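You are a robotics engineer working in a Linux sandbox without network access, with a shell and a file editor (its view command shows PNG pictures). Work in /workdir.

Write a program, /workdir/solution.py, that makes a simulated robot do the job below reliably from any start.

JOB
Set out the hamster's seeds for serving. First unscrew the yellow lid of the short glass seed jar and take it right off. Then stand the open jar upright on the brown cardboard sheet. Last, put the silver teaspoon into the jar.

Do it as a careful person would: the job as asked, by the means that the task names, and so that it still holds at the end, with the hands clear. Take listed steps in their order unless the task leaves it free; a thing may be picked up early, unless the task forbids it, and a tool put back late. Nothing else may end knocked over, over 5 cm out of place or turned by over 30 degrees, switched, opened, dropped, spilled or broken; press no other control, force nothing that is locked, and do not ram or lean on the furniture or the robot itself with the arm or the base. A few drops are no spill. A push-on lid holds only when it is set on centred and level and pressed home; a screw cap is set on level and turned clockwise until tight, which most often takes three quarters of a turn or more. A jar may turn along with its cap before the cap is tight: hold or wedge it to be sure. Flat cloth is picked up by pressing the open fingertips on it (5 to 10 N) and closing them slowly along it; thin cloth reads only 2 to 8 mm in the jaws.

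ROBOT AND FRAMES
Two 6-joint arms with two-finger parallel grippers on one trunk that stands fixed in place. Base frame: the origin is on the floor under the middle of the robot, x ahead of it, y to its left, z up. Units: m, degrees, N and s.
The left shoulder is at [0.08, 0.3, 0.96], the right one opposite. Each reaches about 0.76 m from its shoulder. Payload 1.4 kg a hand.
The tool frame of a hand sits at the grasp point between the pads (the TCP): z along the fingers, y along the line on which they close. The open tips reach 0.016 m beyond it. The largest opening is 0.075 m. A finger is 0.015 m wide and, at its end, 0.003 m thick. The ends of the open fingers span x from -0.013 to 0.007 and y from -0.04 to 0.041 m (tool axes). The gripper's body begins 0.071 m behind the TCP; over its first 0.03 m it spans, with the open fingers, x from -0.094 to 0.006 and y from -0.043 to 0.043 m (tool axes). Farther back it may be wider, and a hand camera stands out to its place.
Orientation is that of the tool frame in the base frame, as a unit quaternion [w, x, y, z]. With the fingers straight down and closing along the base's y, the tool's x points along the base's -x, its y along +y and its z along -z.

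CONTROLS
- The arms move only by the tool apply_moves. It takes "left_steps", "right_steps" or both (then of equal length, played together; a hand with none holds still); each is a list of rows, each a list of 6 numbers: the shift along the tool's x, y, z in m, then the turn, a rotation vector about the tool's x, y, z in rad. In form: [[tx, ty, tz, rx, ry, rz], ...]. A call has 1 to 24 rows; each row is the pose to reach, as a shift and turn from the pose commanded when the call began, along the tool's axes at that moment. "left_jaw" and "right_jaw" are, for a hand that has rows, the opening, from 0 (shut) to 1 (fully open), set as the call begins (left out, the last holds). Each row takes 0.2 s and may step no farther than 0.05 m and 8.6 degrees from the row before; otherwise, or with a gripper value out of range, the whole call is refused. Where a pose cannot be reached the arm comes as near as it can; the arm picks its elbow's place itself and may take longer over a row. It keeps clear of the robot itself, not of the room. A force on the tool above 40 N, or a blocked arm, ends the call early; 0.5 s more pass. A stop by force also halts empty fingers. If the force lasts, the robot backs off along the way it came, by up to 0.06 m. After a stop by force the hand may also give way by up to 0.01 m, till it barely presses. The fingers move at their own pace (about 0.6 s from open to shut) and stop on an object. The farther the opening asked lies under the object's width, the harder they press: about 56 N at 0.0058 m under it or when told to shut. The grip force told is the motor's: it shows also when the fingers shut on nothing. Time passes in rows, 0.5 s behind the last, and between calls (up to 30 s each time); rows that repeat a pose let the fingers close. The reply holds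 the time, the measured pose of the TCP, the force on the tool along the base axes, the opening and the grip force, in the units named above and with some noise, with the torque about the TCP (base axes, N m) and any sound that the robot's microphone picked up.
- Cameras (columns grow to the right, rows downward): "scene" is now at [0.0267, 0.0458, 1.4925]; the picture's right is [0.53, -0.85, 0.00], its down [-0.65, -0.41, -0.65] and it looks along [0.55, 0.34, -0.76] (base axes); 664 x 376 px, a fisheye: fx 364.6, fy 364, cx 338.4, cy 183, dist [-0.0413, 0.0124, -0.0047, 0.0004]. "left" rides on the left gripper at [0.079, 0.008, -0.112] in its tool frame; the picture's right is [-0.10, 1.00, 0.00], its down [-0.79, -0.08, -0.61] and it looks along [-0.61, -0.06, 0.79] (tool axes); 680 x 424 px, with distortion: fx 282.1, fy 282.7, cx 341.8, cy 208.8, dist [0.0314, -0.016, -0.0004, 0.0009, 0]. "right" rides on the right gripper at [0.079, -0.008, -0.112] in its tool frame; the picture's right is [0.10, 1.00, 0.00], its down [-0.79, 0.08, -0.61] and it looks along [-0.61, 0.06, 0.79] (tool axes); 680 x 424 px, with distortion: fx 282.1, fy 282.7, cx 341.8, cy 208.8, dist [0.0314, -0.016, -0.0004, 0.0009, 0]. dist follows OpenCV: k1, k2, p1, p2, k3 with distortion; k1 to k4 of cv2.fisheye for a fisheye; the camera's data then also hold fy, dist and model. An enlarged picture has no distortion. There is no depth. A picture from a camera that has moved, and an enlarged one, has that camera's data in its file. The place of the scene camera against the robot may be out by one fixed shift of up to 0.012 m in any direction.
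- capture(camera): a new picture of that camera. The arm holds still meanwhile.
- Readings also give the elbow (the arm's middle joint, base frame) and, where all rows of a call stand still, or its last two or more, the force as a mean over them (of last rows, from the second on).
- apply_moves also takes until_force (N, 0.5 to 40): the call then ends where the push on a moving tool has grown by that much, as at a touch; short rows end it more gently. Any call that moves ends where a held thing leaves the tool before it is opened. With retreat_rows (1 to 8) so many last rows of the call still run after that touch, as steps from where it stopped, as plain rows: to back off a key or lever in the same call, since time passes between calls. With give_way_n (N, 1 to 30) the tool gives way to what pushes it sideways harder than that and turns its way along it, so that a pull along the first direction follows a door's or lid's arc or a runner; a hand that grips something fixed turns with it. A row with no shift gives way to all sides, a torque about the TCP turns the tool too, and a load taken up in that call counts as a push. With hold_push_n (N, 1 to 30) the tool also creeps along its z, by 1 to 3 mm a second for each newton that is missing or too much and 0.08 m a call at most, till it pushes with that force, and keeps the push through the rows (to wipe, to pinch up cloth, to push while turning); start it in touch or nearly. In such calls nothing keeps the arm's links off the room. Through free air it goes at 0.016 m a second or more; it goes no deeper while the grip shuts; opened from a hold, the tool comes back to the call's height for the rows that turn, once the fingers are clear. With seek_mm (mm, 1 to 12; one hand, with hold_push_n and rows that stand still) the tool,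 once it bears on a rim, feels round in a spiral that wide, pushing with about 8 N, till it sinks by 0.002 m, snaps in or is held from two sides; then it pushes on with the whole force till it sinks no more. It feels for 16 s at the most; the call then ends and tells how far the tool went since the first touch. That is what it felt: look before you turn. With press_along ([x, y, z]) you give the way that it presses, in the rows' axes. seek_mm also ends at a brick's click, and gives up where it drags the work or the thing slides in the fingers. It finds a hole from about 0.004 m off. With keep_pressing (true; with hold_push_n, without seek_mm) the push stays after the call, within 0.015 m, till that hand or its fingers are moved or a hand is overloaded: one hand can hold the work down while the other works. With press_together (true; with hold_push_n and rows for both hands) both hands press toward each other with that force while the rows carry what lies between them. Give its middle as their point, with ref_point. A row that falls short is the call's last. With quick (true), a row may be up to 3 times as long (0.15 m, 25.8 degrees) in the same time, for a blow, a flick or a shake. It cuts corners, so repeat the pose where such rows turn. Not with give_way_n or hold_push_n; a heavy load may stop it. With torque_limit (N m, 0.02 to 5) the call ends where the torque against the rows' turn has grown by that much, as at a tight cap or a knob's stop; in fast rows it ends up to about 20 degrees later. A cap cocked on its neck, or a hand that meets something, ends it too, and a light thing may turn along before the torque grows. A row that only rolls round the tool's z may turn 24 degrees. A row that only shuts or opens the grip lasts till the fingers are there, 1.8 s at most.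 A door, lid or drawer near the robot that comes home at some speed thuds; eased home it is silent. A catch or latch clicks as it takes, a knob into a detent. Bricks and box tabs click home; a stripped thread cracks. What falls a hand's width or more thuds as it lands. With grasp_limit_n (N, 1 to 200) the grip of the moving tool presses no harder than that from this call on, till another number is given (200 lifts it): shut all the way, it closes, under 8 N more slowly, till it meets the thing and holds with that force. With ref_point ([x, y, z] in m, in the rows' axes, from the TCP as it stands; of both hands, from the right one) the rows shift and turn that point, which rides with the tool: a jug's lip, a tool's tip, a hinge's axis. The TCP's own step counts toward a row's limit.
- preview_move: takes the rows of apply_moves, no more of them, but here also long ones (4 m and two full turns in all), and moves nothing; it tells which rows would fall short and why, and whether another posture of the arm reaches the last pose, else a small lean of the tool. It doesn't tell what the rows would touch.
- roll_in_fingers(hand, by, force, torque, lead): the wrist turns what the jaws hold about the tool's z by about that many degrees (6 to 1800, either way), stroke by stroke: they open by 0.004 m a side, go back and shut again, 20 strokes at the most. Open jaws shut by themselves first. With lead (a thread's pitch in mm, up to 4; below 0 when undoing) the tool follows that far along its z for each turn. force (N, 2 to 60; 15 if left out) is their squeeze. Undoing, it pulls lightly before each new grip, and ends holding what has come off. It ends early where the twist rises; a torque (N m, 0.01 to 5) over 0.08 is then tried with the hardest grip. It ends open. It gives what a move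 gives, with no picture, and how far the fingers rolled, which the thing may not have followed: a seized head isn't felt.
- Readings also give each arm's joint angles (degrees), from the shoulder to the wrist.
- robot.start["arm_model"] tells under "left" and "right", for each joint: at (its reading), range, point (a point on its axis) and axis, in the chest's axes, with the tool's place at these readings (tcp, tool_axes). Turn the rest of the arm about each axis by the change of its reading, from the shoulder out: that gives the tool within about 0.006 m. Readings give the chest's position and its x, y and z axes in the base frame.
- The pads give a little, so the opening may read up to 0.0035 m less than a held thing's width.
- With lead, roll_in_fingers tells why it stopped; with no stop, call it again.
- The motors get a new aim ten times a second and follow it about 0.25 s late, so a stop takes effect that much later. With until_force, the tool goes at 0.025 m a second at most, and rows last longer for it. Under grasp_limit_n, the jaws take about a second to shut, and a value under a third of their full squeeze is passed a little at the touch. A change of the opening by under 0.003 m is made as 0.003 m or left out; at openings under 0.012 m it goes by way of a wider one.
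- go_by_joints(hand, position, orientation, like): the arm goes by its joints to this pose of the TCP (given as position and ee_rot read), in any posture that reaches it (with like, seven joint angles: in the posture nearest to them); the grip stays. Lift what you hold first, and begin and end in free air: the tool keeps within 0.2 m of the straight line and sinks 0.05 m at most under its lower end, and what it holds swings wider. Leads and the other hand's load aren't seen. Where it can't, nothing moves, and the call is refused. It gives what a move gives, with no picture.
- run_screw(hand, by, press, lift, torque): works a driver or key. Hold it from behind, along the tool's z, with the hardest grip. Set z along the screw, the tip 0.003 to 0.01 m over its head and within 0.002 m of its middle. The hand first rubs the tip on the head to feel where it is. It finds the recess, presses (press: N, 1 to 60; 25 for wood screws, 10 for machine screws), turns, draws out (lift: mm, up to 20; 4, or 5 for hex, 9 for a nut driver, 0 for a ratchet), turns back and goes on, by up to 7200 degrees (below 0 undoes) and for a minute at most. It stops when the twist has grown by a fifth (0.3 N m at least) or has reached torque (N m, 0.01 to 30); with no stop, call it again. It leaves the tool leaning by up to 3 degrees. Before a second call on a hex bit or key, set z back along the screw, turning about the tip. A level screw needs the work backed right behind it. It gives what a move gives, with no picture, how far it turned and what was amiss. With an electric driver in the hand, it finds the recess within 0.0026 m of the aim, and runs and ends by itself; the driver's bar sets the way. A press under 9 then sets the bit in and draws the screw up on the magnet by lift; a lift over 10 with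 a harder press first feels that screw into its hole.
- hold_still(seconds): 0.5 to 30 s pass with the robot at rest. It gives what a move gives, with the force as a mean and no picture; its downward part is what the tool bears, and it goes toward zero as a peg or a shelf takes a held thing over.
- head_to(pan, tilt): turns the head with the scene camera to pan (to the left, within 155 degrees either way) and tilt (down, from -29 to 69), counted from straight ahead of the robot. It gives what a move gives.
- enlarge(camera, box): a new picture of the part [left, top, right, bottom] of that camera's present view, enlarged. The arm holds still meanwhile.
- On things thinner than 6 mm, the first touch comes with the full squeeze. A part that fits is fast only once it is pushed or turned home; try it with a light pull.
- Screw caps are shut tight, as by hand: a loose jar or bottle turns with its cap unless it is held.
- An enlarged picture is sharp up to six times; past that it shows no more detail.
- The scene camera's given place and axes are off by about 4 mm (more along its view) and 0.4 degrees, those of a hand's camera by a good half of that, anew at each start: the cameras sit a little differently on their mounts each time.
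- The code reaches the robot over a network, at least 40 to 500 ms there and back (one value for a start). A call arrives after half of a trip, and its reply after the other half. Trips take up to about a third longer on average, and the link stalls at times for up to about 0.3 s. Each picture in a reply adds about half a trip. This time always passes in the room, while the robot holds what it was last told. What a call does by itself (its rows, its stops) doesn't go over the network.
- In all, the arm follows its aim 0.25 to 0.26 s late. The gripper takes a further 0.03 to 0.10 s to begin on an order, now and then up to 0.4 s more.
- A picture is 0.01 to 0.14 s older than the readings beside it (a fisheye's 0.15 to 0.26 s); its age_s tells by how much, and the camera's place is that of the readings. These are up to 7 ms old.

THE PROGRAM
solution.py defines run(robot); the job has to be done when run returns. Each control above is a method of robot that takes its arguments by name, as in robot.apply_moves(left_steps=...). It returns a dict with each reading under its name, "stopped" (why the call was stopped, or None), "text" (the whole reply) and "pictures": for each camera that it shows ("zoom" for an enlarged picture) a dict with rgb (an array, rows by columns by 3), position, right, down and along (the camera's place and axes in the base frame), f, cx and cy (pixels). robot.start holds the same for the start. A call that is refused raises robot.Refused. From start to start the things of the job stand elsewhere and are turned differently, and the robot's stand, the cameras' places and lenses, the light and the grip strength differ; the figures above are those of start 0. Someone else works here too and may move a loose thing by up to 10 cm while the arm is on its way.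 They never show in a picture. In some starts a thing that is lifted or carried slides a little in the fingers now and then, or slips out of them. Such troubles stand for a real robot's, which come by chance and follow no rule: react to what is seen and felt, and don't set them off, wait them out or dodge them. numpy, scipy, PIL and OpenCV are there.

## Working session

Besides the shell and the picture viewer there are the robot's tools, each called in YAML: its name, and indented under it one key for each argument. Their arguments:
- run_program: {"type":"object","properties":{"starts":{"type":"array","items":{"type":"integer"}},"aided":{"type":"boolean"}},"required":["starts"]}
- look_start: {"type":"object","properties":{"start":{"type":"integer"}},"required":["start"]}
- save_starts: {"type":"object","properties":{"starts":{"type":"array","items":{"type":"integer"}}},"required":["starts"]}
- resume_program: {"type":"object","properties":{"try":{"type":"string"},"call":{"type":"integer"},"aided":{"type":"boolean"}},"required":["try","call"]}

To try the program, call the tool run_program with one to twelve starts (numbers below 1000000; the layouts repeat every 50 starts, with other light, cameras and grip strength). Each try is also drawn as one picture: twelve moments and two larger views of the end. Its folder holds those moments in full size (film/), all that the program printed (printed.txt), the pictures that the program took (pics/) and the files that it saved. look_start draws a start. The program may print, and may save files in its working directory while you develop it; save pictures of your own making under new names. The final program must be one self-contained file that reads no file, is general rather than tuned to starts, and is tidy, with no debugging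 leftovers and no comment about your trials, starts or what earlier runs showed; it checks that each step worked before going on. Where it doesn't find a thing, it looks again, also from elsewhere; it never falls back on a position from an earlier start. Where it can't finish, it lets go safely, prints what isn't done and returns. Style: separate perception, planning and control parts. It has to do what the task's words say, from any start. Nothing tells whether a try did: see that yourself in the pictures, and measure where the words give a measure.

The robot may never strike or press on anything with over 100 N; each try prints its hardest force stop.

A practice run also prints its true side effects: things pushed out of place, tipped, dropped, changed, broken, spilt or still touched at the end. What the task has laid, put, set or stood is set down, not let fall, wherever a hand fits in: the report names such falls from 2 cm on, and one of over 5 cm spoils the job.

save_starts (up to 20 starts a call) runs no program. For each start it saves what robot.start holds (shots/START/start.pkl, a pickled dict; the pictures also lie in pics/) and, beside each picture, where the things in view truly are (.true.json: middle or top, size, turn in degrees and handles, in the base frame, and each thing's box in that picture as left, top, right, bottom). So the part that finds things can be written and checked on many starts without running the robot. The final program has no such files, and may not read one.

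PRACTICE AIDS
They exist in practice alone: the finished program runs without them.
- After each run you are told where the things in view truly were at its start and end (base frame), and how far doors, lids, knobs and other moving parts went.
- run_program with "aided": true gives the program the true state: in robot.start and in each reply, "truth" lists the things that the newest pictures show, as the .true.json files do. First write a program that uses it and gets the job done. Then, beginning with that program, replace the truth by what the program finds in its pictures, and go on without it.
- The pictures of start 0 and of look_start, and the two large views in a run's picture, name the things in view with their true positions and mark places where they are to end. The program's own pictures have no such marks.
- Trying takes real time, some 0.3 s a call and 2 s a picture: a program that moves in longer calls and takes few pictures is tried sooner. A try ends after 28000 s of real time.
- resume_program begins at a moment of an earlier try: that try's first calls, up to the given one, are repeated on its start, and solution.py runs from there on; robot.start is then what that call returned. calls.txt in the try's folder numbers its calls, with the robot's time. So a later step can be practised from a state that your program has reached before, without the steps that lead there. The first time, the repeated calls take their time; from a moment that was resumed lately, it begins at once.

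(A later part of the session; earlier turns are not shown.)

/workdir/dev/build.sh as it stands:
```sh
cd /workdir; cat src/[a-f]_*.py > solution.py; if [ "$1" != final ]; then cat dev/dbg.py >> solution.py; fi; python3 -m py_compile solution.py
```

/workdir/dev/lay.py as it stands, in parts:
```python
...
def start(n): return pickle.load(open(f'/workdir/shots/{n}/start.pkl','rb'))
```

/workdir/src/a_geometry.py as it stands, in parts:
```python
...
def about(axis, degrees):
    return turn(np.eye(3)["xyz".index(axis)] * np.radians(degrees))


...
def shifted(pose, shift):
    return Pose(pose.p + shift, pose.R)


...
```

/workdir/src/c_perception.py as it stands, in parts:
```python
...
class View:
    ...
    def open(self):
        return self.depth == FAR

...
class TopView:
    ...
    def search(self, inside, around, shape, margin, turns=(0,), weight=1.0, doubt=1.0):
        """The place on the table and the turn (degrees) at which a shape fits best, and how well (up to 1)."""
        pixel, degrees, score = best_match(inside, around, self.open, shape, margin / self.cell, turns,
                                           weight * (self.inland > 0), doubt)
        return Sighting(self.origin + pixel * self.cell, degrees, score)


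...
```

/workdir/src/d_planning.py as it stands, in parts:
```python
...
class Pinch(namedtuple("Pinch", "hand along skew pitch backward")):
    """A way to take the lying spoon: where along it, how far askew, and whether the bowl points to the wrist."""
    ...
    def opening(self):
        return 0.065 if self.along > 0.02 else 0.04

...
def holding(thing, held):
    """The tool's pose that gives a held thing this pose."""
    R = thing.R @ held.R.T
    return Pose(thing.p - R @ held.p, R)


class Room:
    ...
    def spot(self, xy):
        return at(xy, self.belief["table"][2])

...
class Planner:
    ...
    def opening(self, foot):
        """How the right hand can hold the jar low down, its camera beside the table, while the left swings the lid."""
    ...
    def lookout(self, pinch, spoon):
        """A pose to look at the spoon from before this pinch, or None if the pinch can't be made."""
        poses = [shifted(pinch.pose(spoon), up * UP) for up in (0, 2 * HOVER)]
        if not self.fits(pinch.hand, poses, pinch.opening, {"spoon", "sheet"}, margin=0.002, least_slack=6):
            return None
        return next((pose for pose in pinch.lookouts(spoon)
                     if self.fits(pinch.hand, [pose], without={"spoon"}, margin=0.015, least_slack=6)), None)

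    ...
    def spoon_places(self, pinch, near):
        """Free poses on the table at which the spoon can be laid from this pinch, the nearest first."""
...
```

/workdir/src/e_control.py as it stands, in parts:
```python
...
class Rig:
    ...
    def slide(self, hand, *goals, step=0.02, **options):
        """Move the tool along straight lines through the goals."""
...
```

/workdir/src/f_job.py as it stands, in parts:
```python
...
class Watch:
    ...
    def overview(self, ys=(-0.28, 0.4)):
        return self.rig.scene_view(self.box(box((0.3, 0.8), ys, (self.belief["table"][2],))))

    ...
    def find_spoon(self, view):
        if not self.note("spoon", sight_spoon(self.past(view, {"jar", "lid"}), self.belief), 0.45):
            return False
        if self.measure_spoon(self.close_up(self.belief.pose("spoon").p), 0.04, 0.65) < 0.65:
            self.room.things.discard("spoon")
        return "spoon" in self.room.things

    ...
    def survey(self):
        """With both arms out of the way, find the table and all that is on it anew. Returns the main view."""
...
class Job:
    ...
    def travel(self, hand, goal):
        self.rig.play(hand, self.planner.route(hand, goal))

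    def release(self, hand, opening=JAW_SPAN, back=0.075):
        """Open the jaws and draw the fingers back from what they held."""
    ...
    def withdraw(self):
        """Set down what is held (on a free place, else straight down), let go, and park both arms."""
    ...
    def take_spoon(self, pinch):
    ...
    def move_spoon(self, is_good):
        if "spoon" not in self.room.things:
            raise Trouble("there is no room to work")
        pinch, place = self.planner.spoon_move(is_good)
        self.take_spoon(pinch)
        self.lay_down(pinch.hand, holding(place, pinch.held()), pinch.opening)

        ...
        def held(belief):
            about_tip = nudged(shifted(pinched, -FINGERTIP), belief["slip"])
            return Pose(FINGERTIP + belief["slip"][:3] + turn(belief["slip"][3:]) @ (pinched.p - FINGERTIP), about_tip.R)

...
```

resume_program:
  try: "024_start77"
  call: 300
  aided: true

```text
start 77: the program ran to its end; ended at 543 s after 8 calls; force stops 0; side effects: teaspoon is still touched; picture: runs/025_start77/film.png
truly, at the start (base frame, m): seed jar middle [0.529, -0.156, 0.799], turned -55.0 degrees; cardboard offcut middle [0.5, 0.105, 0.752], turned 18.0 degrees; teaspoon middle [0.396, -0.164, 0.757], turned 68.0 degrees; seed jar lid middle [0.529, -0.156, 0.844], turned -55.0 degrees; belt switch middle [0.662, 0.318, 0.798], turned to -11.0 degrees (shut -11.0, open 11.0); speed dial middle [0.662, 0.263, 0.802], turned to 0.0 degrees (shut -120.0, open 120.0); direction lever middle [0.654, 0.211, 0.814], turned to -24.0 degrees (shut -24.0, open 24.0); lantern switch middle [0.662, 0.17, 0.798], turned to -11.0 degrees (shut -11.0, open 11.0); lap reset button middle [0.714, 0.184, 0.814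], slid to -0.0 (shut 0.0, open 0.002); water dish middle [0.65, 0.08, 0.765], turned -90.0 degrees; sponge middle [0.65, -0.03, 0.766]; cardboard mini crate middle [0.704, 0.58, 0.763], turned -54.0 degrees; dusting brush middle [0.83, 0.252, 0.831], turned -91.0 degrees
truly, at the end (base frame, m): seed jar middle [0.503, 0.105, 0.803], turned -25.0 degrees; cardboard offcut middle [0.5, 0.105, 0.752], turned 18.0 degrees; teaspoon middle [0.458, -0.182, 0.781], turned -60.0 degrees; seed jar lid middle [0.388, -0.02, 0.757], turned -89.0 degrees; sponge middle [0.65, -0.03, 0.766]; water dish middle [0.65, 0.08, 0.765], turned -90.0 degrees; water bottle middle [0.78, -0.06, 0.856], turned -90.0 degrees; lantern switch middle [0.662, 0.17, 0.798], turned to -11.0 degrees (shut -11.0, open 11.0); direction lever middle [0.654, 0.211, 0.814], turned to -24.0 degrees (shut -24.0, open 24.0); lid middle [0.78, -0.06, 0.96], turned -90.0 degrees; lap reset button middle [0.714, 0.184, 0.814], slid to -0.0 (shut 0.0, open 0.002); belt switch middle [0.662, 0.318, 0.798], turned to -11.0 degrees (shut -11.0, open 11.0)
truly, parts that move: belt switch turns from -11 (shut) to 11 (open) degrees: -11 at the start, -11 to -11 on the way, -11 at the end; speed dial turns from -120 (shut) to 120 (open) degrees: 0 at the start, 0 to 0 on the way, 0 at the end; direction lever turns from -24 (shut) to 24 (open) degrees: -24 at the start, -24 to -24 on the way, -24 at the end; lantern switch turns from -11 (shut) to 11 (open) degrees: -11 at the start, -11 to -11 on the way, -11 at the end; lap reset button slides from 0 (shut) to 2 (open) mm: -0 at the start, -0 to -0 on the way, -0 at the end; spray bottle trigger turns from 0 (shut) to 20 (open) degrees: -0 at the start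, -0 to -0 on the way, -0 at the end
hold [ 0.409 -0.11   0.8  ] 0.0403 [([0.452, -0.166, 0.783], -60.0, 63)] None
shut [ 0.406 -0.109  0.799] 0.0182 [([0.444, -0.157, 0.781], -60.0, 63)] None
open [ 0.406 -0.11   0.799] 0.0749 [([0.457, -0.181, 0.781], -60.0, 61)] None
shake [ 0.406 -0.11   0.8  ] 0.0749 [([0.458, -0.182, 0.781], -60.0, 61)] None
```

```bash
cd /workdir; python3 - <<'E'
import cv2,numpy as np
a=[cv2.resize(cv2.imread(f'runs/025_start77/h{i}.png')[60:260,200:500],None,fx=2.2,fy=2.2,interpolation=cv2.INTER_CUBIC) for i in (0,1)]
cv2.imwrite('/tmp/m.jpg',np.hstack(a))
E
sed -n 1,30p /tmp/pin.py; python3 /tmp/pin.py 024 | cut -c1-170
```

```text
import glob,re,sys
for d in sorted(glob.glob('runs/01[3-9]*')+glob.glob('runs/0[2-9]*')):
    if len(sys.argv)>1 and d<'runs/'+sys.argv[1]: continue
    L=open(d+'/log.txt').read().split('\n')
    for i,l in enumerate(L):
        if l.startswith('== take_spoon'):
            p=re.sub(r'np.float64|[()\' ]','',l[14:]); seq=[]; prev=''; on=False; end=''
            for x in L[i+1:]:
                if x.startswith('!!'): end=x[3:70]; break
                if x.startswith('== release'): break
                if x.startswith(' #'):
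                    m=re.search(r' w([\d.]+) .*spoon\[\S+ \S+ (\d+)\]y\S+?t(\d+)',x)
                    if not m: continue
                    if '_jaw=0.0' in x: on=True; seq.append('t'+prev)
                    prev=m[3]
                    if on and len(seq)<5: seq.append(f'w{m[1]}/t{m[3]}')
            if seq: print(d[5:],p,' '.join(seq),end)
024_start102 right,-0.045,0,90,True t0 w7.8/t1 w7.8/t2 w7.8/t65 w7.8/t90 
024_start103 left,-0.045,0,90,True t0 w7.6/t11 w7.6/t10 w7.6/t66 w7.6/t86 
024_start104 right,0.046,0,46,True t0 w0.0/t5 take_spoon the right hand missed the spoon
024_start104 right,0.046,-30,43,True t5 w0.0/t0 take_spoon the right hand missed the spoon
024_start50 left,-0.045,0,80,True t0 w7.3/t3 w7.3/t4 w7.3/t83 w7.3/t83 
024_start51 right,0.005,0,70,True t0 w4.3/t22 w4.3/t22 w4.3/t23 w4.3/t23 
024_start51 left,-0.045,0,90,True t13 w7.2/t13 w7.2/t13 w6.8/t64 w6.8/t84 
024_start73 right,-0.045,0,80,True t0 w7.3/t1 w7.3/t1 w7.3/t81 w7.3/t84 
024_start74 left,-0.045,0,60,False t0 w7.9/t1 w7.9/t3 w7.9/t97 w7.9/t97 
024_start75 right,-0.02,0,52,False t0 w6.2/t2 w6.2/t3 w6.2/t2 w6.2/t2 
024_start75 left,-0.045,0,90,True t0 w7.6/t11 w7.6/t12 w0.0/t13 aim_spoon the spoon slipped out of the left hand
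024_start75 left,-0.02,0,70,True t13 w5.7/t18 w1.6/t85 w1.6/t88 w1.6/t87 
024_start75 right,-0.045,0,90,True t13 w7.6/t13 w7.6/t14 w1.6/t125 w1.6/t105 
024_start76 right,-0.045,0,70,True t0 w7.0/t5 w7.0/t4 w7.0/t72 w7.0/t72 
024_start77 right,-0.045,0,60,False t13 w1.6/t87 w1.6/t86 w0.0/t13 aim_spoon the spoon slipped out of the right hand
024_start77 right,-0.045,0,60,False t13 w7.4/t19 w3.5/t75 w4.8/t71 w4.8/t125 aim_spoon the spoon does not show over the jar
024_start78 left,-0.02,0,70,True t0 w6.1/t0 w6.1/t1 w6.1/t8 w6.1/t1 
024_start78 left,-0.02,0,70,True t0 w6.1/t1 w6.1/t2 w6.1/t2 w6.1/t2 
024_start78 left,-0.045,0,90,True t0 w7.2/t7 w7.2/t8 w7.6/t79 w7.6/t86 
024_start79 right,-0.045,0,90,True t0 w7.9/t7 w7.9/t6 w7.9/t62 w7.9/t89 Traceback (most recent call last):
  File "/tmp/pin.py", line 4, in <module>
    L=open(d+'/log.txt').read().split('\n')
      ~~~~^^^^^^^^^^^^^^
FileNotFoundError: [Errno 2] No such file or directory: 'runs/025_start77/log.txt'
```

View /tmp/m.jpg

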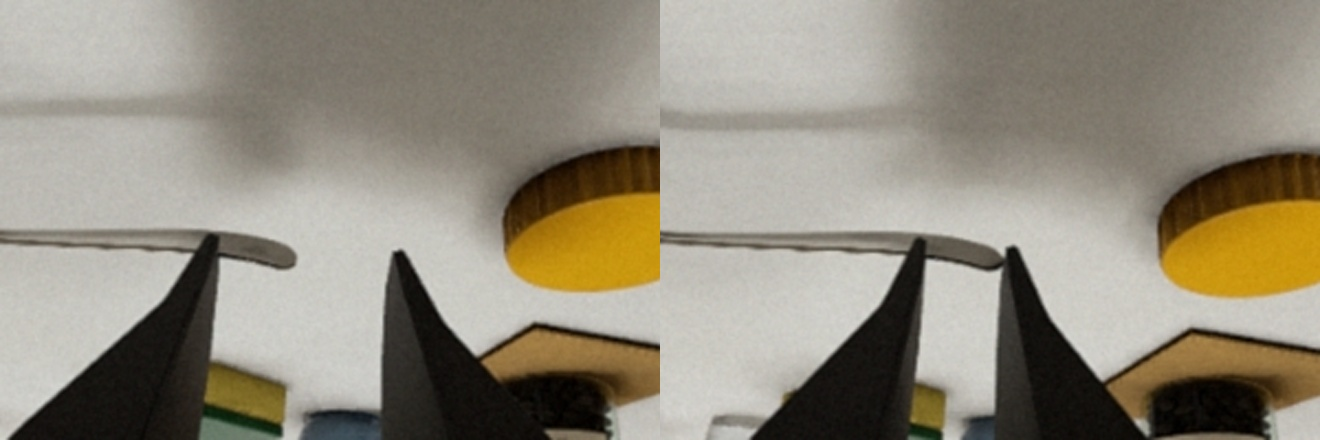

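```bash
cd /workdir; rm -rf runs/025_start77; cat > solution.py <<'E'
import numpy as np
from scipy.spatial.transform import Rotation
def run(robot):
    def say(tag,r):
        t=[t for t in r.get('truth',[]) if t['name']=='teaspoon']
        print(tag,np.round(r['right_position'],3),r['right_grip_width'],r['right_finger_force'],[(x['centre'],x.get('yaw'),x.get('tilt')) for x in t],r['stopped'])
        return r
    z=[[0]*6]*2
    r=say('shut',robot.apply_moves(right_steps=z,right_jaw=0.0,grasp_limit_n=15))
    w,x,y,zz=r['right_ee_rot']; R=Rotation.from_quat([x,y,zz,w]).as_matrix(); u=R.T@[0,0,1]
    say('lift',robot.apply_moves(right_steps=[[*(u*0.008*min(i,5)),0,0,0] for i in range(1,7)]))
    say('lift',robot.apply_moves(right_steps=[[*(u*0.008*min(i,5)),0,0.08*min(i,5),0] for i in range(1,7)]))
    say('roll',robot.apply_moves(right_steps=[[0,0,0,0.1*min(i,8),0,0] for i in range(1,10)]))
E
```

```text
(no output)
```

resume_program:
  try: "024_start77"
  call: 282
  aided: true

```text
start 77: the program ran to its end; ended at 494 s after 4 calls; force stops 0; side effects: none; picture: runs/026_start77/film.png
truly, at the start (base frame, m): seed jar middle [0.529, -0.156, 0.799], turned -55.0 degrees; cardboard offcut middle [0.5, 0.105, 0.752], turned 18.0 degrees; teaspoon middle [0.396, -0.164, 0.757], turned 68.0 degrees; seed jar lid middle [0.529, -0.156, 0.844], turned -55.0 degrees; belt switch middle [0.662, 0.318, 0.798], turned to -11.0 degrees (shut -11.0, open 11.0); speed dial middle [0.662, 0.263, 0.802], turned to 0.0 degrees (shut -120.0, open 120.0); direction lever middle [0.654, 0.211, 0.814], turned to -24.0 degrees (shut -24.0, open 24.0); lantern switch middle [0.662, 0.17, 0.798], turned to -11.0 degrees (shut -11.0, open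 11.0); lap reset button middle [0.714, 0.184, 0.814], slid to -0.0 (shut 0.0, open 0.002); water dish middle [0.65, 0.08, 0.765], turned -90.0 degrees; sponge middle [0.65, -0.03, 0.766]; cardboard mini crate middle [0.704, 0.58, 0.763], turned -54.0 degrees; dusting brush middle [0.83, 0.252, 0.831], turned -91.0 degrees
truly, at the end (base frame, m): seed jar middle [0.503, 0.105, 0.803], turned -25.0 degrees; cardboard offcut middle [0.5, 0.105, 0.752], turned 18.0 degrees; teaspoon middle [0.476, -0.162, 0.758], turned 63.0 degrees; seed jar lid middle [0.388, -0.02, 0.757], turned -89.0 degrees; sponge middle [0.65, -0.03, 0.766]; water bottle middle [0.78, -0.06, 0.856], turned -90.0 degrees; water dish middle [0.65, 0.08, 0.765], turned -90.0 degrees; lid middle [0.78, -0.06, 0.96], turned -90.0 degrees; spray bottle middle [0.86, -0.18, 0.885], turned -90.0 degrees; spray bottle trigger middle [0.86, -0.143, 0.975], turned to -0.0 degrees (shut 0.0, open 20.0); lantern switch middle [0.662, 0.17, 0.798], turned to -11.0 degrees (shut -11.0, open 11.0); belt switch middle [0.662, 0.318, 0.798], turned to -11.0 degrees (shut -11.0, open 11.0)
truly, parts that move: belt switch turns from -11 (shut) to 11 (open) degrees: -11 at the start, -11 to -11 on the way, -11 at the end; speed dial turns from -120 (shut) to 120 (open) degrees: 0 at the start, 0 to 0 on the way, 0 at the end; direction lever turns from -24 (shut) to 24 (open) degrees: -24 at the start, -24 to -24 on the way, -24 at the end; lantern switch turns from -11 (shut) to 11 (open) degrees: -11 at the start, -11 to -11 on the way, -11 at the end; lap reset button slides from 0 (shut) to 2 (open) mm: -0 at the start, -0 to -0 on the way, -0 at the end; spray bottle trigger turns from 0 (shut) to 20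 (open) degrees: -0 at the start, -0 to -0 on the way, -0 at the end
shut [ 0.465 -0.211  0.764] 0.008 20.0 [([0.494, -0.168, 0.757], 55.0, 13)] None
lift [ 0.46  -0.212  0.787] 0.0 29.3 [([0.476, -0.162, 0.758], 63.0, 176)] stopped in row 6 (right hand): the held thing left the tool; the commanded pose is now the measured one
lift [ 0.461 -0.214  0.829] 0.0 28.9 [([0.476, -0.162, 0.758], 63.0, 176)] None
roll [ 0.463 -0.212  0.829] 0.0 28.8 [([0.476, -0.162, 0.758], 63.0, 176)] None
```

resume_program:
  try: "024_start77"
  call: 257
  aided: true

```text
start 77: the program ran to its end; ended at 454 s after 4 calls; force stops 0; side effects: none; picture: runs/027_start77/film.png
truly, at the start (base frame, m): seed jar middle [0.529, -0.156, 0.799], turned -55.0 degrees; cardboard offcut middle [0.5, 0.105, 0.752], turned 18.0 degrees; teaspoon middle [0.396, -0.164, 0.757], turned 68.0 degrees; seed jar lid middle [0.529, -0.156, 0.844], turned -55.0 degrees; belt switch middle [0.662, 0.318, 0.798], turned to -11.0 degrees (shut -11.0, open 11.0); speed dial middle [0.662, 0.263, 0.802], turned to 0.0 degrees (shut -120.0, open 120.0); direction lever middle [0.654, 0.211, 0.814], turned to -24.0 degrees (shut -24.0, open 24.0); lantern switch middle [0.662, 0.17, 0.798], turned to -11.0 degrees (shut -11.0, open 11.0); lap reset button middle [0.714, 0.184, 0.814], slid to -0.0 (shut 0.0, open 0.002); water dish middle [0.65, 0.08, 0.765], turned -90.0 degrees; sponge middle [0.65, -0.03, 0.766]; cardboard mini crate middle [0.704, 0.58, 0.763], turned -54.0 degrees; dusting brush middle [0.83, 0.252, 0.831], turned -91.0 degrees
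truly, at the end (base frame, m): seed jar middle [0.503, 0.105, 0.803], turned -25.0 degrees; cardboard offcut middle [0.5, 0.105, 0.752], turned 18.0 degrees; teaspoon middle [0.485, -0.185, 0.757], turned 61.0 degrees; seed jar lid middle [0.388, -0.02, 0.757], turned -89.0 degrees; sponge middle [0.65, -0.03, 0.766]; water dish middle [0.65, 0.08, 0.765], turned -90.0 degrees; water bottle middle [0.78, -0.06, 0.856], turned -90.0 degrees; lid middle [0.78, -0.06, 0.96], turned -90.0 degrees; spray bottle middle [0.86, -0.18, 0.885], turned -90.0 degrees; lantern switch middle [0.662, 0.17, 0.798], turned to -11.0 degrees (shut -11.0, open 11.0); spray bottle trigger middle [0.86, -0.143, 0.975], turned to -0.0 degrees (shut 0.0, open 20.0); belt switch middle [0.662, 0.318, 0.798], turned to -11.0 degrees (shut -11.0, open 11.0)
truly, parts that move: belt switch turns from -11 (shut) to 11 (open) degrees: -11 at the start, -11 to -11 on the way, -11 at the end; speed dial turns from -120 (shut) to 120 (open) degrees: 0 at the start, 0 to 0 on the way, 0 at the end; direction lever turns from -24 (shut) to 24 (open) degrees: -24 at the start, -24 to -24 on the way, -24 at the end; lantern switch turns from -11 (shut) to 11 (open) degrees: -11 at the start, -11 to -11 on the way, -11 at the end; lap reset button slides from 0 (shut) to 2 (open) mm: -0 at the start, -0 to -0 on the way, -0 at the end; spray bottle trigger turns from 0 (shut) to 20 (open) degrees: -0 at the start, -0 to -0 on the way, -0 at the end
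shut [ 0.467 -0.203  0.764] 0.0077 29.4 [([0.49, -0.155, 0.757], 61.0, 15)] None
lift [ 0.457 -0.206  0.781] 0.0019 19.1 [([0.481, -0.161, 0.774], 55.0, 85)] None
lift [ 0.462 -0.207  0.829] 0.0 0.0 [([0.485, -0.185, 0.757], 61.0, 0)] stopped in row 6 (right hand): the held thing left the tool; the commanded pose is now the measured one
roll [ 0.463 -0.206  0.828] 0.0 0.0 [([0.485, -0.185, 0.757], 61.0, 0)] None
```

```bash
cd /workdir; rm -rf runs/026_start77 runs/027_start77; sed -i 's/^    L=open/    if not __import__("os").path.exists(d+"\/log.txt"): continue\n    L=open/' /tmp/pin.py; python3 /tmp/pin.py 014 > /tmp/pins.txt; python3 - <<'E'
import re,collections
C=collections.defaultdict(lambda:[0,0,0,0])
for l in open('/tmp/pins.txt'):
    p=l.split(); h,al,sk,pi,back=p[1].split(','); t=int(p[2][1:])
    ws=[float(x[1:].split('/')[0]) for x in p[3:] if re.match(r'w[\d.]+/t',x)]
    tk='t0' if t<6 else 't13' if t<30 else 'flip'
    lost='slipped' in l or 'missed' in l; rolled=any(0.3<w<3.9 for w in ws)
    for k in ((al,'tilt',tk),(al,'pitch',pi,back)):
        C[k][0]+=1; C[k][1]+=lost; C[k][2]+=rolled
for k in sorted(C): print(k,C[k][:3])
E
grep -E 'slipped|missed' /tmp/pins.txt | cut -c1-130
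```

```text
('-0.02', 'pitch', '46', 'True') [1, 0, 0]
('-0.02', 'pitch', '52', 'False') [2, 0, 0]
('-0.02', 'pitch', '60', 'True') [1, 0, 0]
('-0.02', 'pitch', '70', 'False') [10, 4, 0]
('-0.02', 'pitch', '70', 'True') [6, 0, 2]
('-0.02', 'tilt', 't0') [12, 4, 1]
('-0.02', 'tilt', 't13') [8, 0, 1]
('-0.045', 'pitch', '50', 'False') [12, 7, 3]
('-0.045', 'pitch', '60', 'False') [23, 5, 4]
('-0.045', 'pitch', '70', 'False') [16, 3, 1]
('-0.045', 'pitch', '70', 'True') [9, 2, 5]
('-0.045', 'pitch', '80', 'True') [10, 1, 0]
('-0.045', 'pitch', '90', 'True') [23, 5, 2]
('-0.045', 'tilt', 'flip') [4, 0, 0]
('-0.045', 'tilt', 't0') [59, 12, 1]
('-0.045', 'tilt', 't13') [30, 11, 14]
('0.005', 'pitch', '43', 'True') [1, 0, 0]
('0.005', 'pitch', '46', 'True') [1, 0, 0]
('0.005', 'pitch', '70', 'False') [2, 1, 0]
('0.005', 'pitch', '70', 'True') [2, 0, 0]
('0.005', 'tilt', 't0') [5, 1, 0]
('0.005', 'tilt', 't13') [1, 0, 0]
('0.046', 'pitch', '43', 'True') [1, 1, 0]
('0.046', 'pitch', '46', 'True') [1, 1, 0]
('0.046', 'tilt', 't0') [2, 2, 0]
014_start11 left,-0.045,0,70,False t0 w7.9/t0 w7.9/t0 w0.0/t13 aim_spoon the spoon slipped out of the left hand
014_start12 left,-0.045,0,80,True t18 w0.0/t18 take_spoon the left hand missed the spoon
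014_start8 left,-0.045,0,50,False t0 w0.0/t0 take_spoon the left hand missed the spoon
014_start8 left,-0.045,0,50,False t0 w0.0/t0 take_spoon the left hand missed the spoon
014_start8 left,-0.045,0,50,False t0 w0.0/t0 take_spoon the left hand missed the spoon
014_start8 left,-0.045,0,50,False t0 w0.0/t0 take_spoon the left hand missed the spoon
015_start17 right,-0.045,0,90,True t13 w7.7/t11 w7.7/t10 w7.7/t71 w1.4/t98 aim_spoon the spoon slipped out of the right hand
016_start18 right,-0.02,0,70,False t0 w6.0/t1 w6.0/t1 w0.0/t0 lay_down the spoon slipped out of the right hand
016_start18 right,-0.02,0,70,False t0 w6.0/t1 w0.0/t5 take_spoon the spoon slipped out of the right hand
016_start18 right,0.005,0,70,False t5 w4.6/t0 w0.0/t13 take_spoon the spoon slipped out of the right hand
017_start20 left,-0.045,0,60,False t18 w6.8/t19 w6.4/t20 w0.0/t177 aim_spoon the spoon slipped out of the left hand
017_start25 left,-0.045,0,70,True t13 w1.2/t87 take_spoon the left hand missed the spoon
017_start25 left,-0.045,0,70,True t18 w1.2/t91 take_spoon the left hand missed the spoon
018_start53 left,-0.045,0,90,True t0 w7.9/t1 w7.9/t2 w0.0/t13 aim_spoon the spoon slipped out of the left hand
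018_start53 left,-0.045,0,90,True t13 w7.7/t12 w7.7/t10 w0.0/t15 aim_spoon the spoon slipped out of the left hand
018_start56 left,-0.02,0,70,False t0 w6.2/t2 w6.2/t2 w0.0/t13 lay_down the spoon slipped out of the left hand
018_start56 left,-0.045,0,70,False t0 w7.4/t0 w7.4/t1 w0.0/t5 aim_spoon the spoon slipped out of the left hand
018_start70 left,-0.045,0,60,False t5 w7.9/t2 w7.9/t1 w0.0/t18 aim_spoon the spoon slipped out of the left hand
018_start70 left,-0.045,0,60,False t18 w0.0/t18 take_spoon the left hand missed the spoon
020_start58 left,-0.045,0,60,False t18 w0.0/t18 take_spoon the left hand missed the spoon
020_start64 right,-0.045,0,50,False t0 w8.0/t1 w8.0/t1 w0.0/t18 aim_spoon the spoon slipped out of the right hand
020_start67 right,-0.045,0,90,True t0 w8.0/t0 w8.0/t1 w0.0/t18 aim_spoon the spoon slipped out of the right hand
021_start56 left,-0.02,0,70,False t0 w6.2/t2 w0.0/t13 take_spoon the spoon slipped out of the left hand
021_start64 right,-0.045,0,50,False t13 w7.6/t13 w7.6/t12 w0.0/t176 aim_spoon the spoon slipped out of the right hand
022_start69 left,-0.045,0,50,False t18 w0.0/t18 take_spoon the left hand missed the spoon
023_start69 left,-0.045,0,70,False t0 w7.8/t1 w7.8/t1 w0.0/t0 aim_spoon the spoon slipped out of the left hand
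024_start104 right,0.046,0,46,True t0 w0.0/t5 take_spoon the right hand missed the spoon
024_start104 right,0.046,-30,43,True t5 w0.0/t0 take_spoon the right hand missed the spoon
024_start75 left,-0.045,0,90,True t0 w7.6/t11 w7.6/t12 w0.0/t13 aim_spoon the spoon slipped out of the left hand
024_start77 right,-0.045,0,60,False t13 w1.6/t87 w1.6/t86 w0.0/t13 aim_spoon the spoon slipped out of the right hand
```

```bash
cd /workdir; cat > /tmp/drop.py <<'E'
import glob,re,sys
for d in sorted(glob.glob(f'runs/{sys.argv[1]}*/log.txt')):
    L=open(d).read().split('\n'); idx=[i for i,l in enumerate(L) if l.startswith('note standing')]
    if not idx: continue
    i=idx[-1]; g=lambda l: re.search(r' p\[\S+ \S+ (\d+)\].* w([\d.]+).*spoon\[\S+ \S+ (\d+)\]y\S+?t(\d+)',l)
    b=[g(l) for l in L[:i] if l.startswith(' #') and g(l)][-1]; a=[g(l) for l in L[i:] if l.startswith(' #') and g(l)]
    pin=[l for l in L[:i] if l.startswith('== take_spoon')][-1]
    print(d[5:-8],re.sub(r'np.float64|[()\' ]','',pin[14:]),'hand',b[1],'w',b[2],'spoon',b[3],'t',b[4],'->',[x[3] for x in a])
E
python3 /tmp/drop.py 02[034] | cut -c1-130; grep -n -A12 'def spoon_in_jar' src/*.py
```

```text
020_start56 left,-0.045,0,70,False hand 871 w 7.4 spoon 827 t 80 -> ['825', '825', '825', '825']
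020_start58 left,-0.045,0,60,False hand 883 w 7.7 spoon 828 t 93 -> ['828', '827', '827', '827']
020_start59 left,-0.045,0,80,True hand 872 w 7.4 spoon 830 t 72 -> ['830', '829', '827']
020_start60 right,-0.045,0,90,True hand 868 w 7.3 spoon 829 t 91 -> ['830', '828', '827', '827']
020_start61 left,-0.045,0,70,False hand 880 w 7.9 spoon 829 t 79 -> ['829', '828', '827', '827']
020_start62 left,-0.045,0,80,True hand 869 w 7.4 spoon 830 t 73 -> ['828', '828', '828']
020_start63 left,-0.045,0,60,False hand 875 w 1.4 spoon 829 t 94 -> ['829', '829', '829', '829']
020_start64 right,-0.045,0,50,False hand 887 w 1.4 spoon 828 t 96 -> ['828', '827', '827']
020_start65 right,-0.045,0,80,True hand 871 w 7.5 spoon 827 t 83 -> ['826', '826', '826', '826']
020_start66 left,-0.045,0,70,False hand 880 w 7.9 spoon 828 t 78 -> ['828', '828', '828', '828']
020_start67 right,-0.045,0,90,True hand 872 w 8.0 spoon 827 t 93 -> ['828', '827', '827', '827']
020_start68 left,-0.045,0,70,False hand 881 w 7.8 spoon 830 t 80 -> ['829', '829', '828']
023_start53 right,-0.045,0,70,True hand 867 w 1.3 spoon 832 t 92 -> ['830', '829', '829', '829']
023_start69 left,-0.045,0,70,False hand 879 w 7.8 spoon 831 t 83 -> ['829', '828', '827', '827']
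023_start71 left,-0.045,0,70,False hand 879 w 7.6 spoon 833 t 75 -> ['831', '831', '831', '831']
023_start72 left,-0.045,0,70,False hand 877 w 1.4 spoon 830 t 94 -> ['830', '829', '828']
024_start102 right,-0.045,0,90,True hand 869 w 7.8 spoon 828 t 93 -> ['828', '828', '828', '828']
024_start103 left,-0.045,0,90,True hand 866 w 7.6 spoon 827 t 86 -> ['825', '825', '825', '825']
024_start50 left,-0.045,0,80,True hand 867 w 7.3 spoon 831 t 75 -> ['831', '831', '831']
024_start51 left,-0.045,0,90,True hand 871 w 6.8 spoon 830 t 85 -> ['827', '827', '827']
024_start73 right,-0.045,0,80,True hand 863 w 7.3 spoon 831 t 83 -> ['830', '830', '830', '830']
024_start74 left,-0.045,0,60,False hand 885 w 7.9 spoon 834 t 90 -> ['833', '832', '829', '829']
024_start75 right,-0.045,0,90,True hand 880 w 1.6 spoon 839 t 103 -> ['836', '834', '833', '833']
024_start76 right,-0.045,0,70,True hand 866 w 7.0 spoon 827 t 71 -> ['827', '827', '826', '826']
024_start78 left,-0.045,0,90,True hand 876 w 7.6 spoon 832 t 81 -> ['830', '829', '828']
024_start79 right,-0.045,0,90,True hand 873 w 7.9 spoon 829 t 92 -> ['830', '829', '829', '829']
src/d_planning.py:79:def spoon_in_jar(insertion, foot, depth):
src/d_planning.py-80-    """The spoon's pose with its tip so far below the jar's mouth, leaning as much over the rim as into the jar."""
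src/d_planning.py-81-    down = insertion.axes[:, 0]
src/d_planning.py-82-    tip = foot + (JAR_HEIGHT - depth) * UP + max(depth, 0) / 2 * down * [1, 1, 0] / -down[2]
src/d_planning.py-83-    return Pose(tip - insertion.axes @ SPOON_TIP, insertion.axes)
src/d_planning.py-84-
src/d_planning.py-85-
src/d_planning.py-86-def holding(thing, held):
src/d_planning.py-87-    """The tool's pose that gives a held thing this pose."""
src/d_planning.py-88-    R = thing.R @ held.R.T
src/d_planning.py-89-    return Pose(thing.p - R @ held.p, R)
src/d_planning.py-90-
src/d_planning.py-91-
```

```bash
cd /workdir; cat > dev/pinchexp.py <<'E'

def run(robot):
    for t in robot.start.get('truth',[]): _T[t['name']]=t
    job=Job(robot); rig=job.rig; rng=np.random.default_rng(int(abs(_T['teaspoon']['centre'][0])*1e4))
    F=[200.0]; g0=Rig.grasp
    Rig.grasp=lambda self,hand,name,widths,force=200.0: g0(self,hand,name,widths,F[0])
    out=open('exp.txt','w')
    T=lambda:_T['teaspoon']
    job.watch.survey()
    for k in range(28):
        along,F[0]=[(-0.045,200.0),(-0.033,200.0),(-0.033,20.0),(-0.028,20.0)][k%4]
        try:
            job.withdraw()
            if not job.watch.find_spoon(job.watch.overview()): continue
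            spoon=job.belief.pose('spoon')
            ps=[Pinch(h,along,0,p,b) for h in HANDS for p in (50,60,70,90) for b in (False,True)]
            rng.shuffle(idx:=np.arange(len(ps)))
            pinch=next((ps[i] for i in idx if job.planner.lookout(ps[i],spoon)),None)
            if not pinch:
                job.move_spoon(lambda place: True); continue
            t0=T()['tilt']; ws=[]; res='ok'; hand=pinch.hand
            try:
                job.take_spoon(pinch); ws.append(rig.opening(hand))
                p=rig.pose(hand); hi=shifted(p,0.07*UP)
                rig.slide(hand,hi); ws.append(rig.opening(hand))
                try: rig.slide(hand,Pose(hi.p,hi.R@about('x',25)),Pose(hi.p,hi.R@about('z',20)),hi)
                except Trouble as e:
                    if 'reach' not in str(e): raise
                ws.append(rig.opening(hand)); t1=T()['tilt']
                place=next(job.planner.spoon_places(pinch,job.room.spot((0.47+rng.uniform(-.03,.03),rng.uniform(-.03,.06)))))
                pose=holding(place,pinch.held()); pose=Pose(pose.p+0.014*UP,place.R@about('x',rng.choice([-25,25]))@place.R.T@pose.R)
                try: job.travel(hand,pose)
                except Trouble as e:
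                    if 'slipped' in str(e): raise
                    job.travel(hand,shifted(holding(place,pinch.held()),0.014*UP))
                ws.append(rig.opening(hand))
                job.release(hand,0.04,0.05)
            except Trouble as e: res=str(e)[:40]; t1=-1
            print(along,F[0],pinch.pitch,pinch.backward,'t',t0,t1,'w',*[round(w*1000,1) for w in ws],'|',res,file=out,flush=True)
        except Trouble as e: print('trouble',e,file=out,flush=True)
        except StopIteration: pass
E
sh dev/build.sh; cat dev/pinchexp.py >> solution.py
```

```text
(no output)
```

run_program:
  starts: [50,102,103,76]
  aided: true

```text
start 50: the program ran to its end; ended at 1226 s after 698 calls; force stops 0; side effects: none; picture: runs/028_start50/film.png
truly, at the start (base frame, m): seed jar middle [0.601, -0.068, 0.799], turned -46.0 degrees; cardboard offcut middle [0.539, 0.235, 0.752], turned 58.0 degrees; teaspoon middle [0.49, 0.062, 0.757], turned 117.0 degrees; seed jar lid middle [0.601, -0.068, 0.844], turned -46.0 degrees; lantern switch middle [0.712, 0.27, 0.798], turned to -11.0 degrees (shut -11.0, open 11.0); speed dial middle [0.712, 0.363, 0.802], turned to 0.0 degrees (shut -120.0, open 120.0); water dish middle [0.7, 0.18, 0.765], turned -90.0 degrees; lap reset button middle [0.764, 0.284, 0.814], slid to -0.0 (shut 0.0, open 0.002); sponge middle [0.7, 0.07, 0.766]
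truly, at the end (base frame, m): seed jar middle [0.601, -0.068, 0.799], turned -46.0 degrees; cardboard offcut middle [0.539, 0.235, 0.752], turned 58.0 degrees; teaspoon middle [0.483, 0.072, 0.757], turned -153.0 degrees; seed jar lid middle [0.601, -0.068, 0.844], turned -46.0 degrees; sponge middle [0.7, 0.07, 0.766]; water dish middle [0.7, 0.18, 0.765], turned -90.0 degrees; lantern switch middle [0.712, 0.27, 0.798], turned to -11.0 degrees (shut -11.0, open 11.0); direction lever middle [0.704, 0.311, 0.814], turned to -24.0 degrees (shut -24.0, open 24.0); lap reset button middle [0.764, 0.284, 0.814], slid to -0.0 (shut 0.0, open 0.002); water bottle middle [0.83, 0.04, 0.856], turned -90.0 degrees; speed dial middle [0.712, 0.363, 0.802], turned to 0.0 degrees (shut -120.0, open 120.0); lid middle [0.83, 0.04, 0.96], turned -90.0 degrees; belt switch box cord middle [0.87, 0.208, 0.76]
truly, parts that move: lantern switch turns from -11 (shut) to 11 (open) degrees: -11 at the start, -11 to -11 on the way, -11 at the end; speed dial turns from -120 (shut) to 120 (open) degrees: 0 at the start, 0 to 0 on the way, 0 at the end; lap reset button slides from 0 (shut) to 2 (open) mm: -0 at the start, -0 to -0 on the way, -0 at the end; direction lever turns from -24 (shut) to 24 (open) degrees: -24 at the start, -24 to -24 on the way, -24 at the end; belt switch turns from -11 (shut) to 11 (open) degrees: -11 at the start, -11 to -11 on the way, -11 at the end; spray bottle trigger turns from 0 (shut) to 20 (open) degrees: -0 at the start, -0 to -0 on the way, -0 at the end

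start 102: the program ran to its end; ended at 1217 s after 667 calls; force stops 0; side effects: none; picture: runs/028_start102/film.png
truly, at the start (base frame, m): seed jar middle [0.618, -0.142, 0.799], turned -81.0 degrees; cardboard offcut middle [0.566, 0.234, 0.752], turned -45.0 degrees; teaspoon middle [0.478, -0.008, 0.757], turned 113.0 degrees; seed jar lid middle [0.618, -0.142, 0.844], turned -81.0 degrees; direction lever middle [0.754, 0.261, 0.814], turned to -24.0 degrees (shut -24.0, open 24.0); speed dial middle [0.762, 0.313, 0.802], turned to 0.0 degrees (shut -120.0, open 120.0); lantern switch middle [0.762, 0.22, 0.798], turned to -11.0 degrees (shut -11.0, open 11.0); water dish middle [0.75, 0.13, 0.765], turned -90.0 degrees; lap reset button middle [0.814, 0.234, 0.814], slid to -0.0 (shut 0.0, open 0.002)
truly, at the end (base frame, m): seed jar middle [0.618, -0.142, 0.799], turned -81.0 degrees; cardboard offcut middle [0.566, 0.234, 0.752], turned -45.0 degrees; teaspoon middle [0.487, 0.035, 0.758], turned -109.0 degrees; seed jar lid middle [0.618, -0.142, 0.844], turned -81.0 degrees; sponge middle [0.75, 0.02, 0.766]; water dish middle [0.75, 0.13, 0.765], turned -90.0 degrees; lantern switch middle [0.762, 0.22, 0.798], turned to -11.0 degrees (shut -11.0, open 11.0); lap reset button middle [0.814, 0.234, 0.814], slid to -0.0 (shut 0.0, open 0.002); speed dial middle [0.762, 0.313, 0.802], turned to 0.0 degrees (shut -120.0, open 120.0); water bottle middle [0.88, -0.01, 0.856], turned -90.0 degrees; lid middle [0.88, -0.01, 0.96], turned -90.0 degrees
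truly, parts that move: direction lever turns from -24 (shut) to 24 (open) degrees: -24 at the start, -24 to -24 on the way, -24 at the end; speed dial turns from -120 (shut) to 120 (open) degrees: 0 at the start, 0 to 0 on the way, 0 at the end; lantern switch turns from -11 (shut) to 11 (open) degrees: -11 at the start, -11 to -11 on the way, -11 at the end; lap reset button slides from 0 (shut) to 2 (open) mm: -0 at the start, -0 to -0 on the way, -0 at the end; belt switch turns from -11 (shut) to 11 (open) degrees: -11 at the start, -11 to -11 on the way, -11 at the end

start 103: the program ran to its end; ended at 1227 s after 668 calls; force stops 0; side effects: none; picture: runs/028_start103/film.png
truly, at the start (base frame, m): seed jar middle [0.588, -0.108, 0.799], turned 161.0 degrees; cardboard offcut middle [0.487, 0.227, 0.752], turned 118.0 degrees; teaspoon middle [0.475, 0.063, 0.757], turned -135.0 degrees; seed jar lid middle [0.588, -0.108, 0.844], turned 161.0 degrees; direction lever middle [0.704, 0.261, 0.814], turned to -24.0 degrees (shut -24.0, open 24.0); speed dial middle [0.712, 0.313, 0.802], turned to 0.0 degrees (shut -120.0, open 120.0); belt switch middle [0.712, 0.368, 0.798], turned to -11.0 degrees (shut -11.0, open 11.0); lantern switch middle [0.712, 0.22, 0.798], turned to -11.0 degrees (shut -11.0, open 11.0); water dish middle [0.7, 0.13, 0.765], turned -90.0 degrees; lap reset button middle [0.764, 0.234, 0.814], slid to -0.0 (shut 0.0, open 0.002); sponge middle [0.7, 0.02, 0.766]
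truly, at the end (base frame, m): seed jar middle [0.588, -0.108, 0.799], turned 161.0 degrees; cardboard offcut middle [0.487, 0.227, 0.752], turned 118.0 degrees; teaspoon middle [0.445, 0.001, 0.757], turned -109.0 degrees; seed jar lid middle [0.588, -0.108, 0.844], turned 161.0 degrees; sponge middle [0.7, 0.02, 0.766]; water dish middle [0.7, 0.13, 0.765], turned -90.0 degrees; lantern switch middle [0.712, 0.22, 0.798], turned to -11.0 degrees (shut -11.0, open 11.0); water bottle middle [0.83, -0.01, 0.856], turned -90.0 degrees; lid middle [0.83, -0.01, 0.96], turned -90.0 degrees; speed dial middle [0.712, 0.313, 0.802], turned to 0.0 degrees (shut -120.0, open 120.0); belt switch box cord middle [0.87, 0.158, 0.76]
truly, parts that move: direction lever turns from -24 (shut) to 24 (open) degrees: -24 at the start, -24 to -24 on the way, -24 at the end; speed dial turns from -120 (shut) to 120 (open) degrees: 0 at the start, 0 to 0 on the way, 0 at the end; belt switch turns from -11 (shut) to 11 (open) degrees: -11 at the start, -11 to -11 on the way, -11 at the end; lantern switch turns from -11 (shut) to 11 (open) degrees: -11 at the start, -11 to -11 on the way, -11 at the end; lap reset button slides from 0 (shut) to 2 (open) mm: -0 at the start, -0 to -0 on the way, -0 at the end; spray bottle trigger turns from 0 (shut) to 20 (open) degrees: -0 at the start, -0 to -0 on the way, -0 at the end

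start 76: the program ran to its end; ended at 1410 s after 670 calls; force stops 0; side effects: none; picture: runs/028_start76/film.png
truly, at the start (base frame, m): seed jar middle [0.644, -0.083, 0.799], turned 47.0 degrees; cardboard offcut middle [0.542, 0.144, 0.752], turned 7.0 degrees; teaspoon middle [0.482, 0.007, 0.757], turned -100.0 degrees; seed jar lid middle [0.644, -0.083, 0.844], turned 47.0 degrees; direction lever middle [0.754, 0.261, 0.814], turned to -24.0 degrees (shut -24.0, open 24.0); speed dial middle [0.762, 0.313, 0.802], turned to 0.0 degrees (shut -120.0, open 120.0); lantern switch middle [0.762, 0.22, 0.798], turned to -11.0 degrees (shut -11.0, open 11.0); water dish middle [0.75, 0.13, 0.765], turned -90.0 degrees; lap reset button middle [0.814, 0.234, 0.814], slid to -0.0 (shut 0.0, open 0.002)
truly, at the end (base frame, m): seed jar middle [0.644, -0.083, 0.799], turned 47.0 degrees; cardboard offcut middle [0.542, 0.144, 0.752], turned 7.0 degrees; teaspoon middle [0.489, -0.043, 0.757], turned -117.0 degrees; seed jar lid middle [0.644, -0.083, 0.844], turned 47.0 degrees; sponge middle [0.75, 0.02, 0.766]; water dish middle [0.75, 0.13, 0.765], turned -90.0 degrees; water bottle middle [0.88, -0.01, 0.856], turned -90.0 degrees; lap reset button middle [0.814, 0.234, 0.814], slid to -0.0 (shut 0.0, open 0.002); lid middle [0.88, -0.01, 0.96], turned -90.0 degrees
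truly, parts that move: direction lever turns from -24 (shut) to 24 (open) degrees: -24 at the start, -24 to -24 on the way, -24 at the end; speed dial turns from -120 (shut) to 120 (open) degrees: 0 at the start, 0 to 0 on the way, 0 at the end; lantern switch turns from -11 (shut) to 11 (open) degrees: -11 at the start, -11 to -11 on the way, -11 at the end; lap reset button slides from 0 (shut) to 2 (open) mm: -0 at the start, -0 to -0 on the way, -0 at the end; belt switch turns from -11 (shut) to 11 (open) degrees: -11 at the start, -11 to -11 on the way, -11 at the end
```

```bash
cd /workdir; cat > /tmp/ex.py <<'E'
import glob,collections,sys
C=collections.defaultdict(lambda:collections.Counter())
for f in sorted(glob.glob('runs/*/exp.txt')):
    for l in open(f):
        p=l.split()
        if p[0]=='trouble': C['trouble'][l[8:40]]+=1; continue
        t=int(p[5]); ws=[float(x) for x in p[8:p.index('|')]]; res=l.split('|')[1].strip()
        k=(p[0],p[1],'t0' if t<7 else 't13' if t<30 else 'flip')
        C[k][('rolled' if ws and min(ws)<3.9 else 'ok') if res=='ok' else 'missed' if 'missed' in res else 'slipped' if 'slipped' in res else res[:22]]+=1
for k in sorted(C,key=str): print(k,dict(C[k]))
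E
python3 /tmp/ex.py
```

```text
('-0.028', '20.0', 'flip') {'ok': 10, 'rolled': 1}
('-0.028', '20.0', 't0') {'ok': 9}
('-0.028', '20.0', 't13') {'ok': 7, 'rolled': 1}
('-0.033', '20.0', 'flip') {'ok': 9}
('-0.033', '20.0', 't0') {'ok': 6}
('-0.033', '20.0', 't13') {'ok': 12, 'rolled': 1}
('-0.033', '200.0', 'flip') {'ok': 8}
('-0.033', '200.0', 't0') {'ok': 2}
('-0.033', '200.0', 't13') {'ok': 14, 'the spoon is not where': 1, 'rolled': 2, 'the left hand cannot r': 1}
('-0.045', '200.0', 'flip') {'ok': 6, 'the left hand cannot r': 1, 'rolled': 2}
('-0.045', '200.0', 't0') {'ok': 6, 'the spoon is not where': 1, 'slipped': 1}
('-0.045', '200.0', 't13') {'the left hand cannot r': 2, 'ok': 5, 'the right hand cannot ': 1, 'slipped': 3}
```

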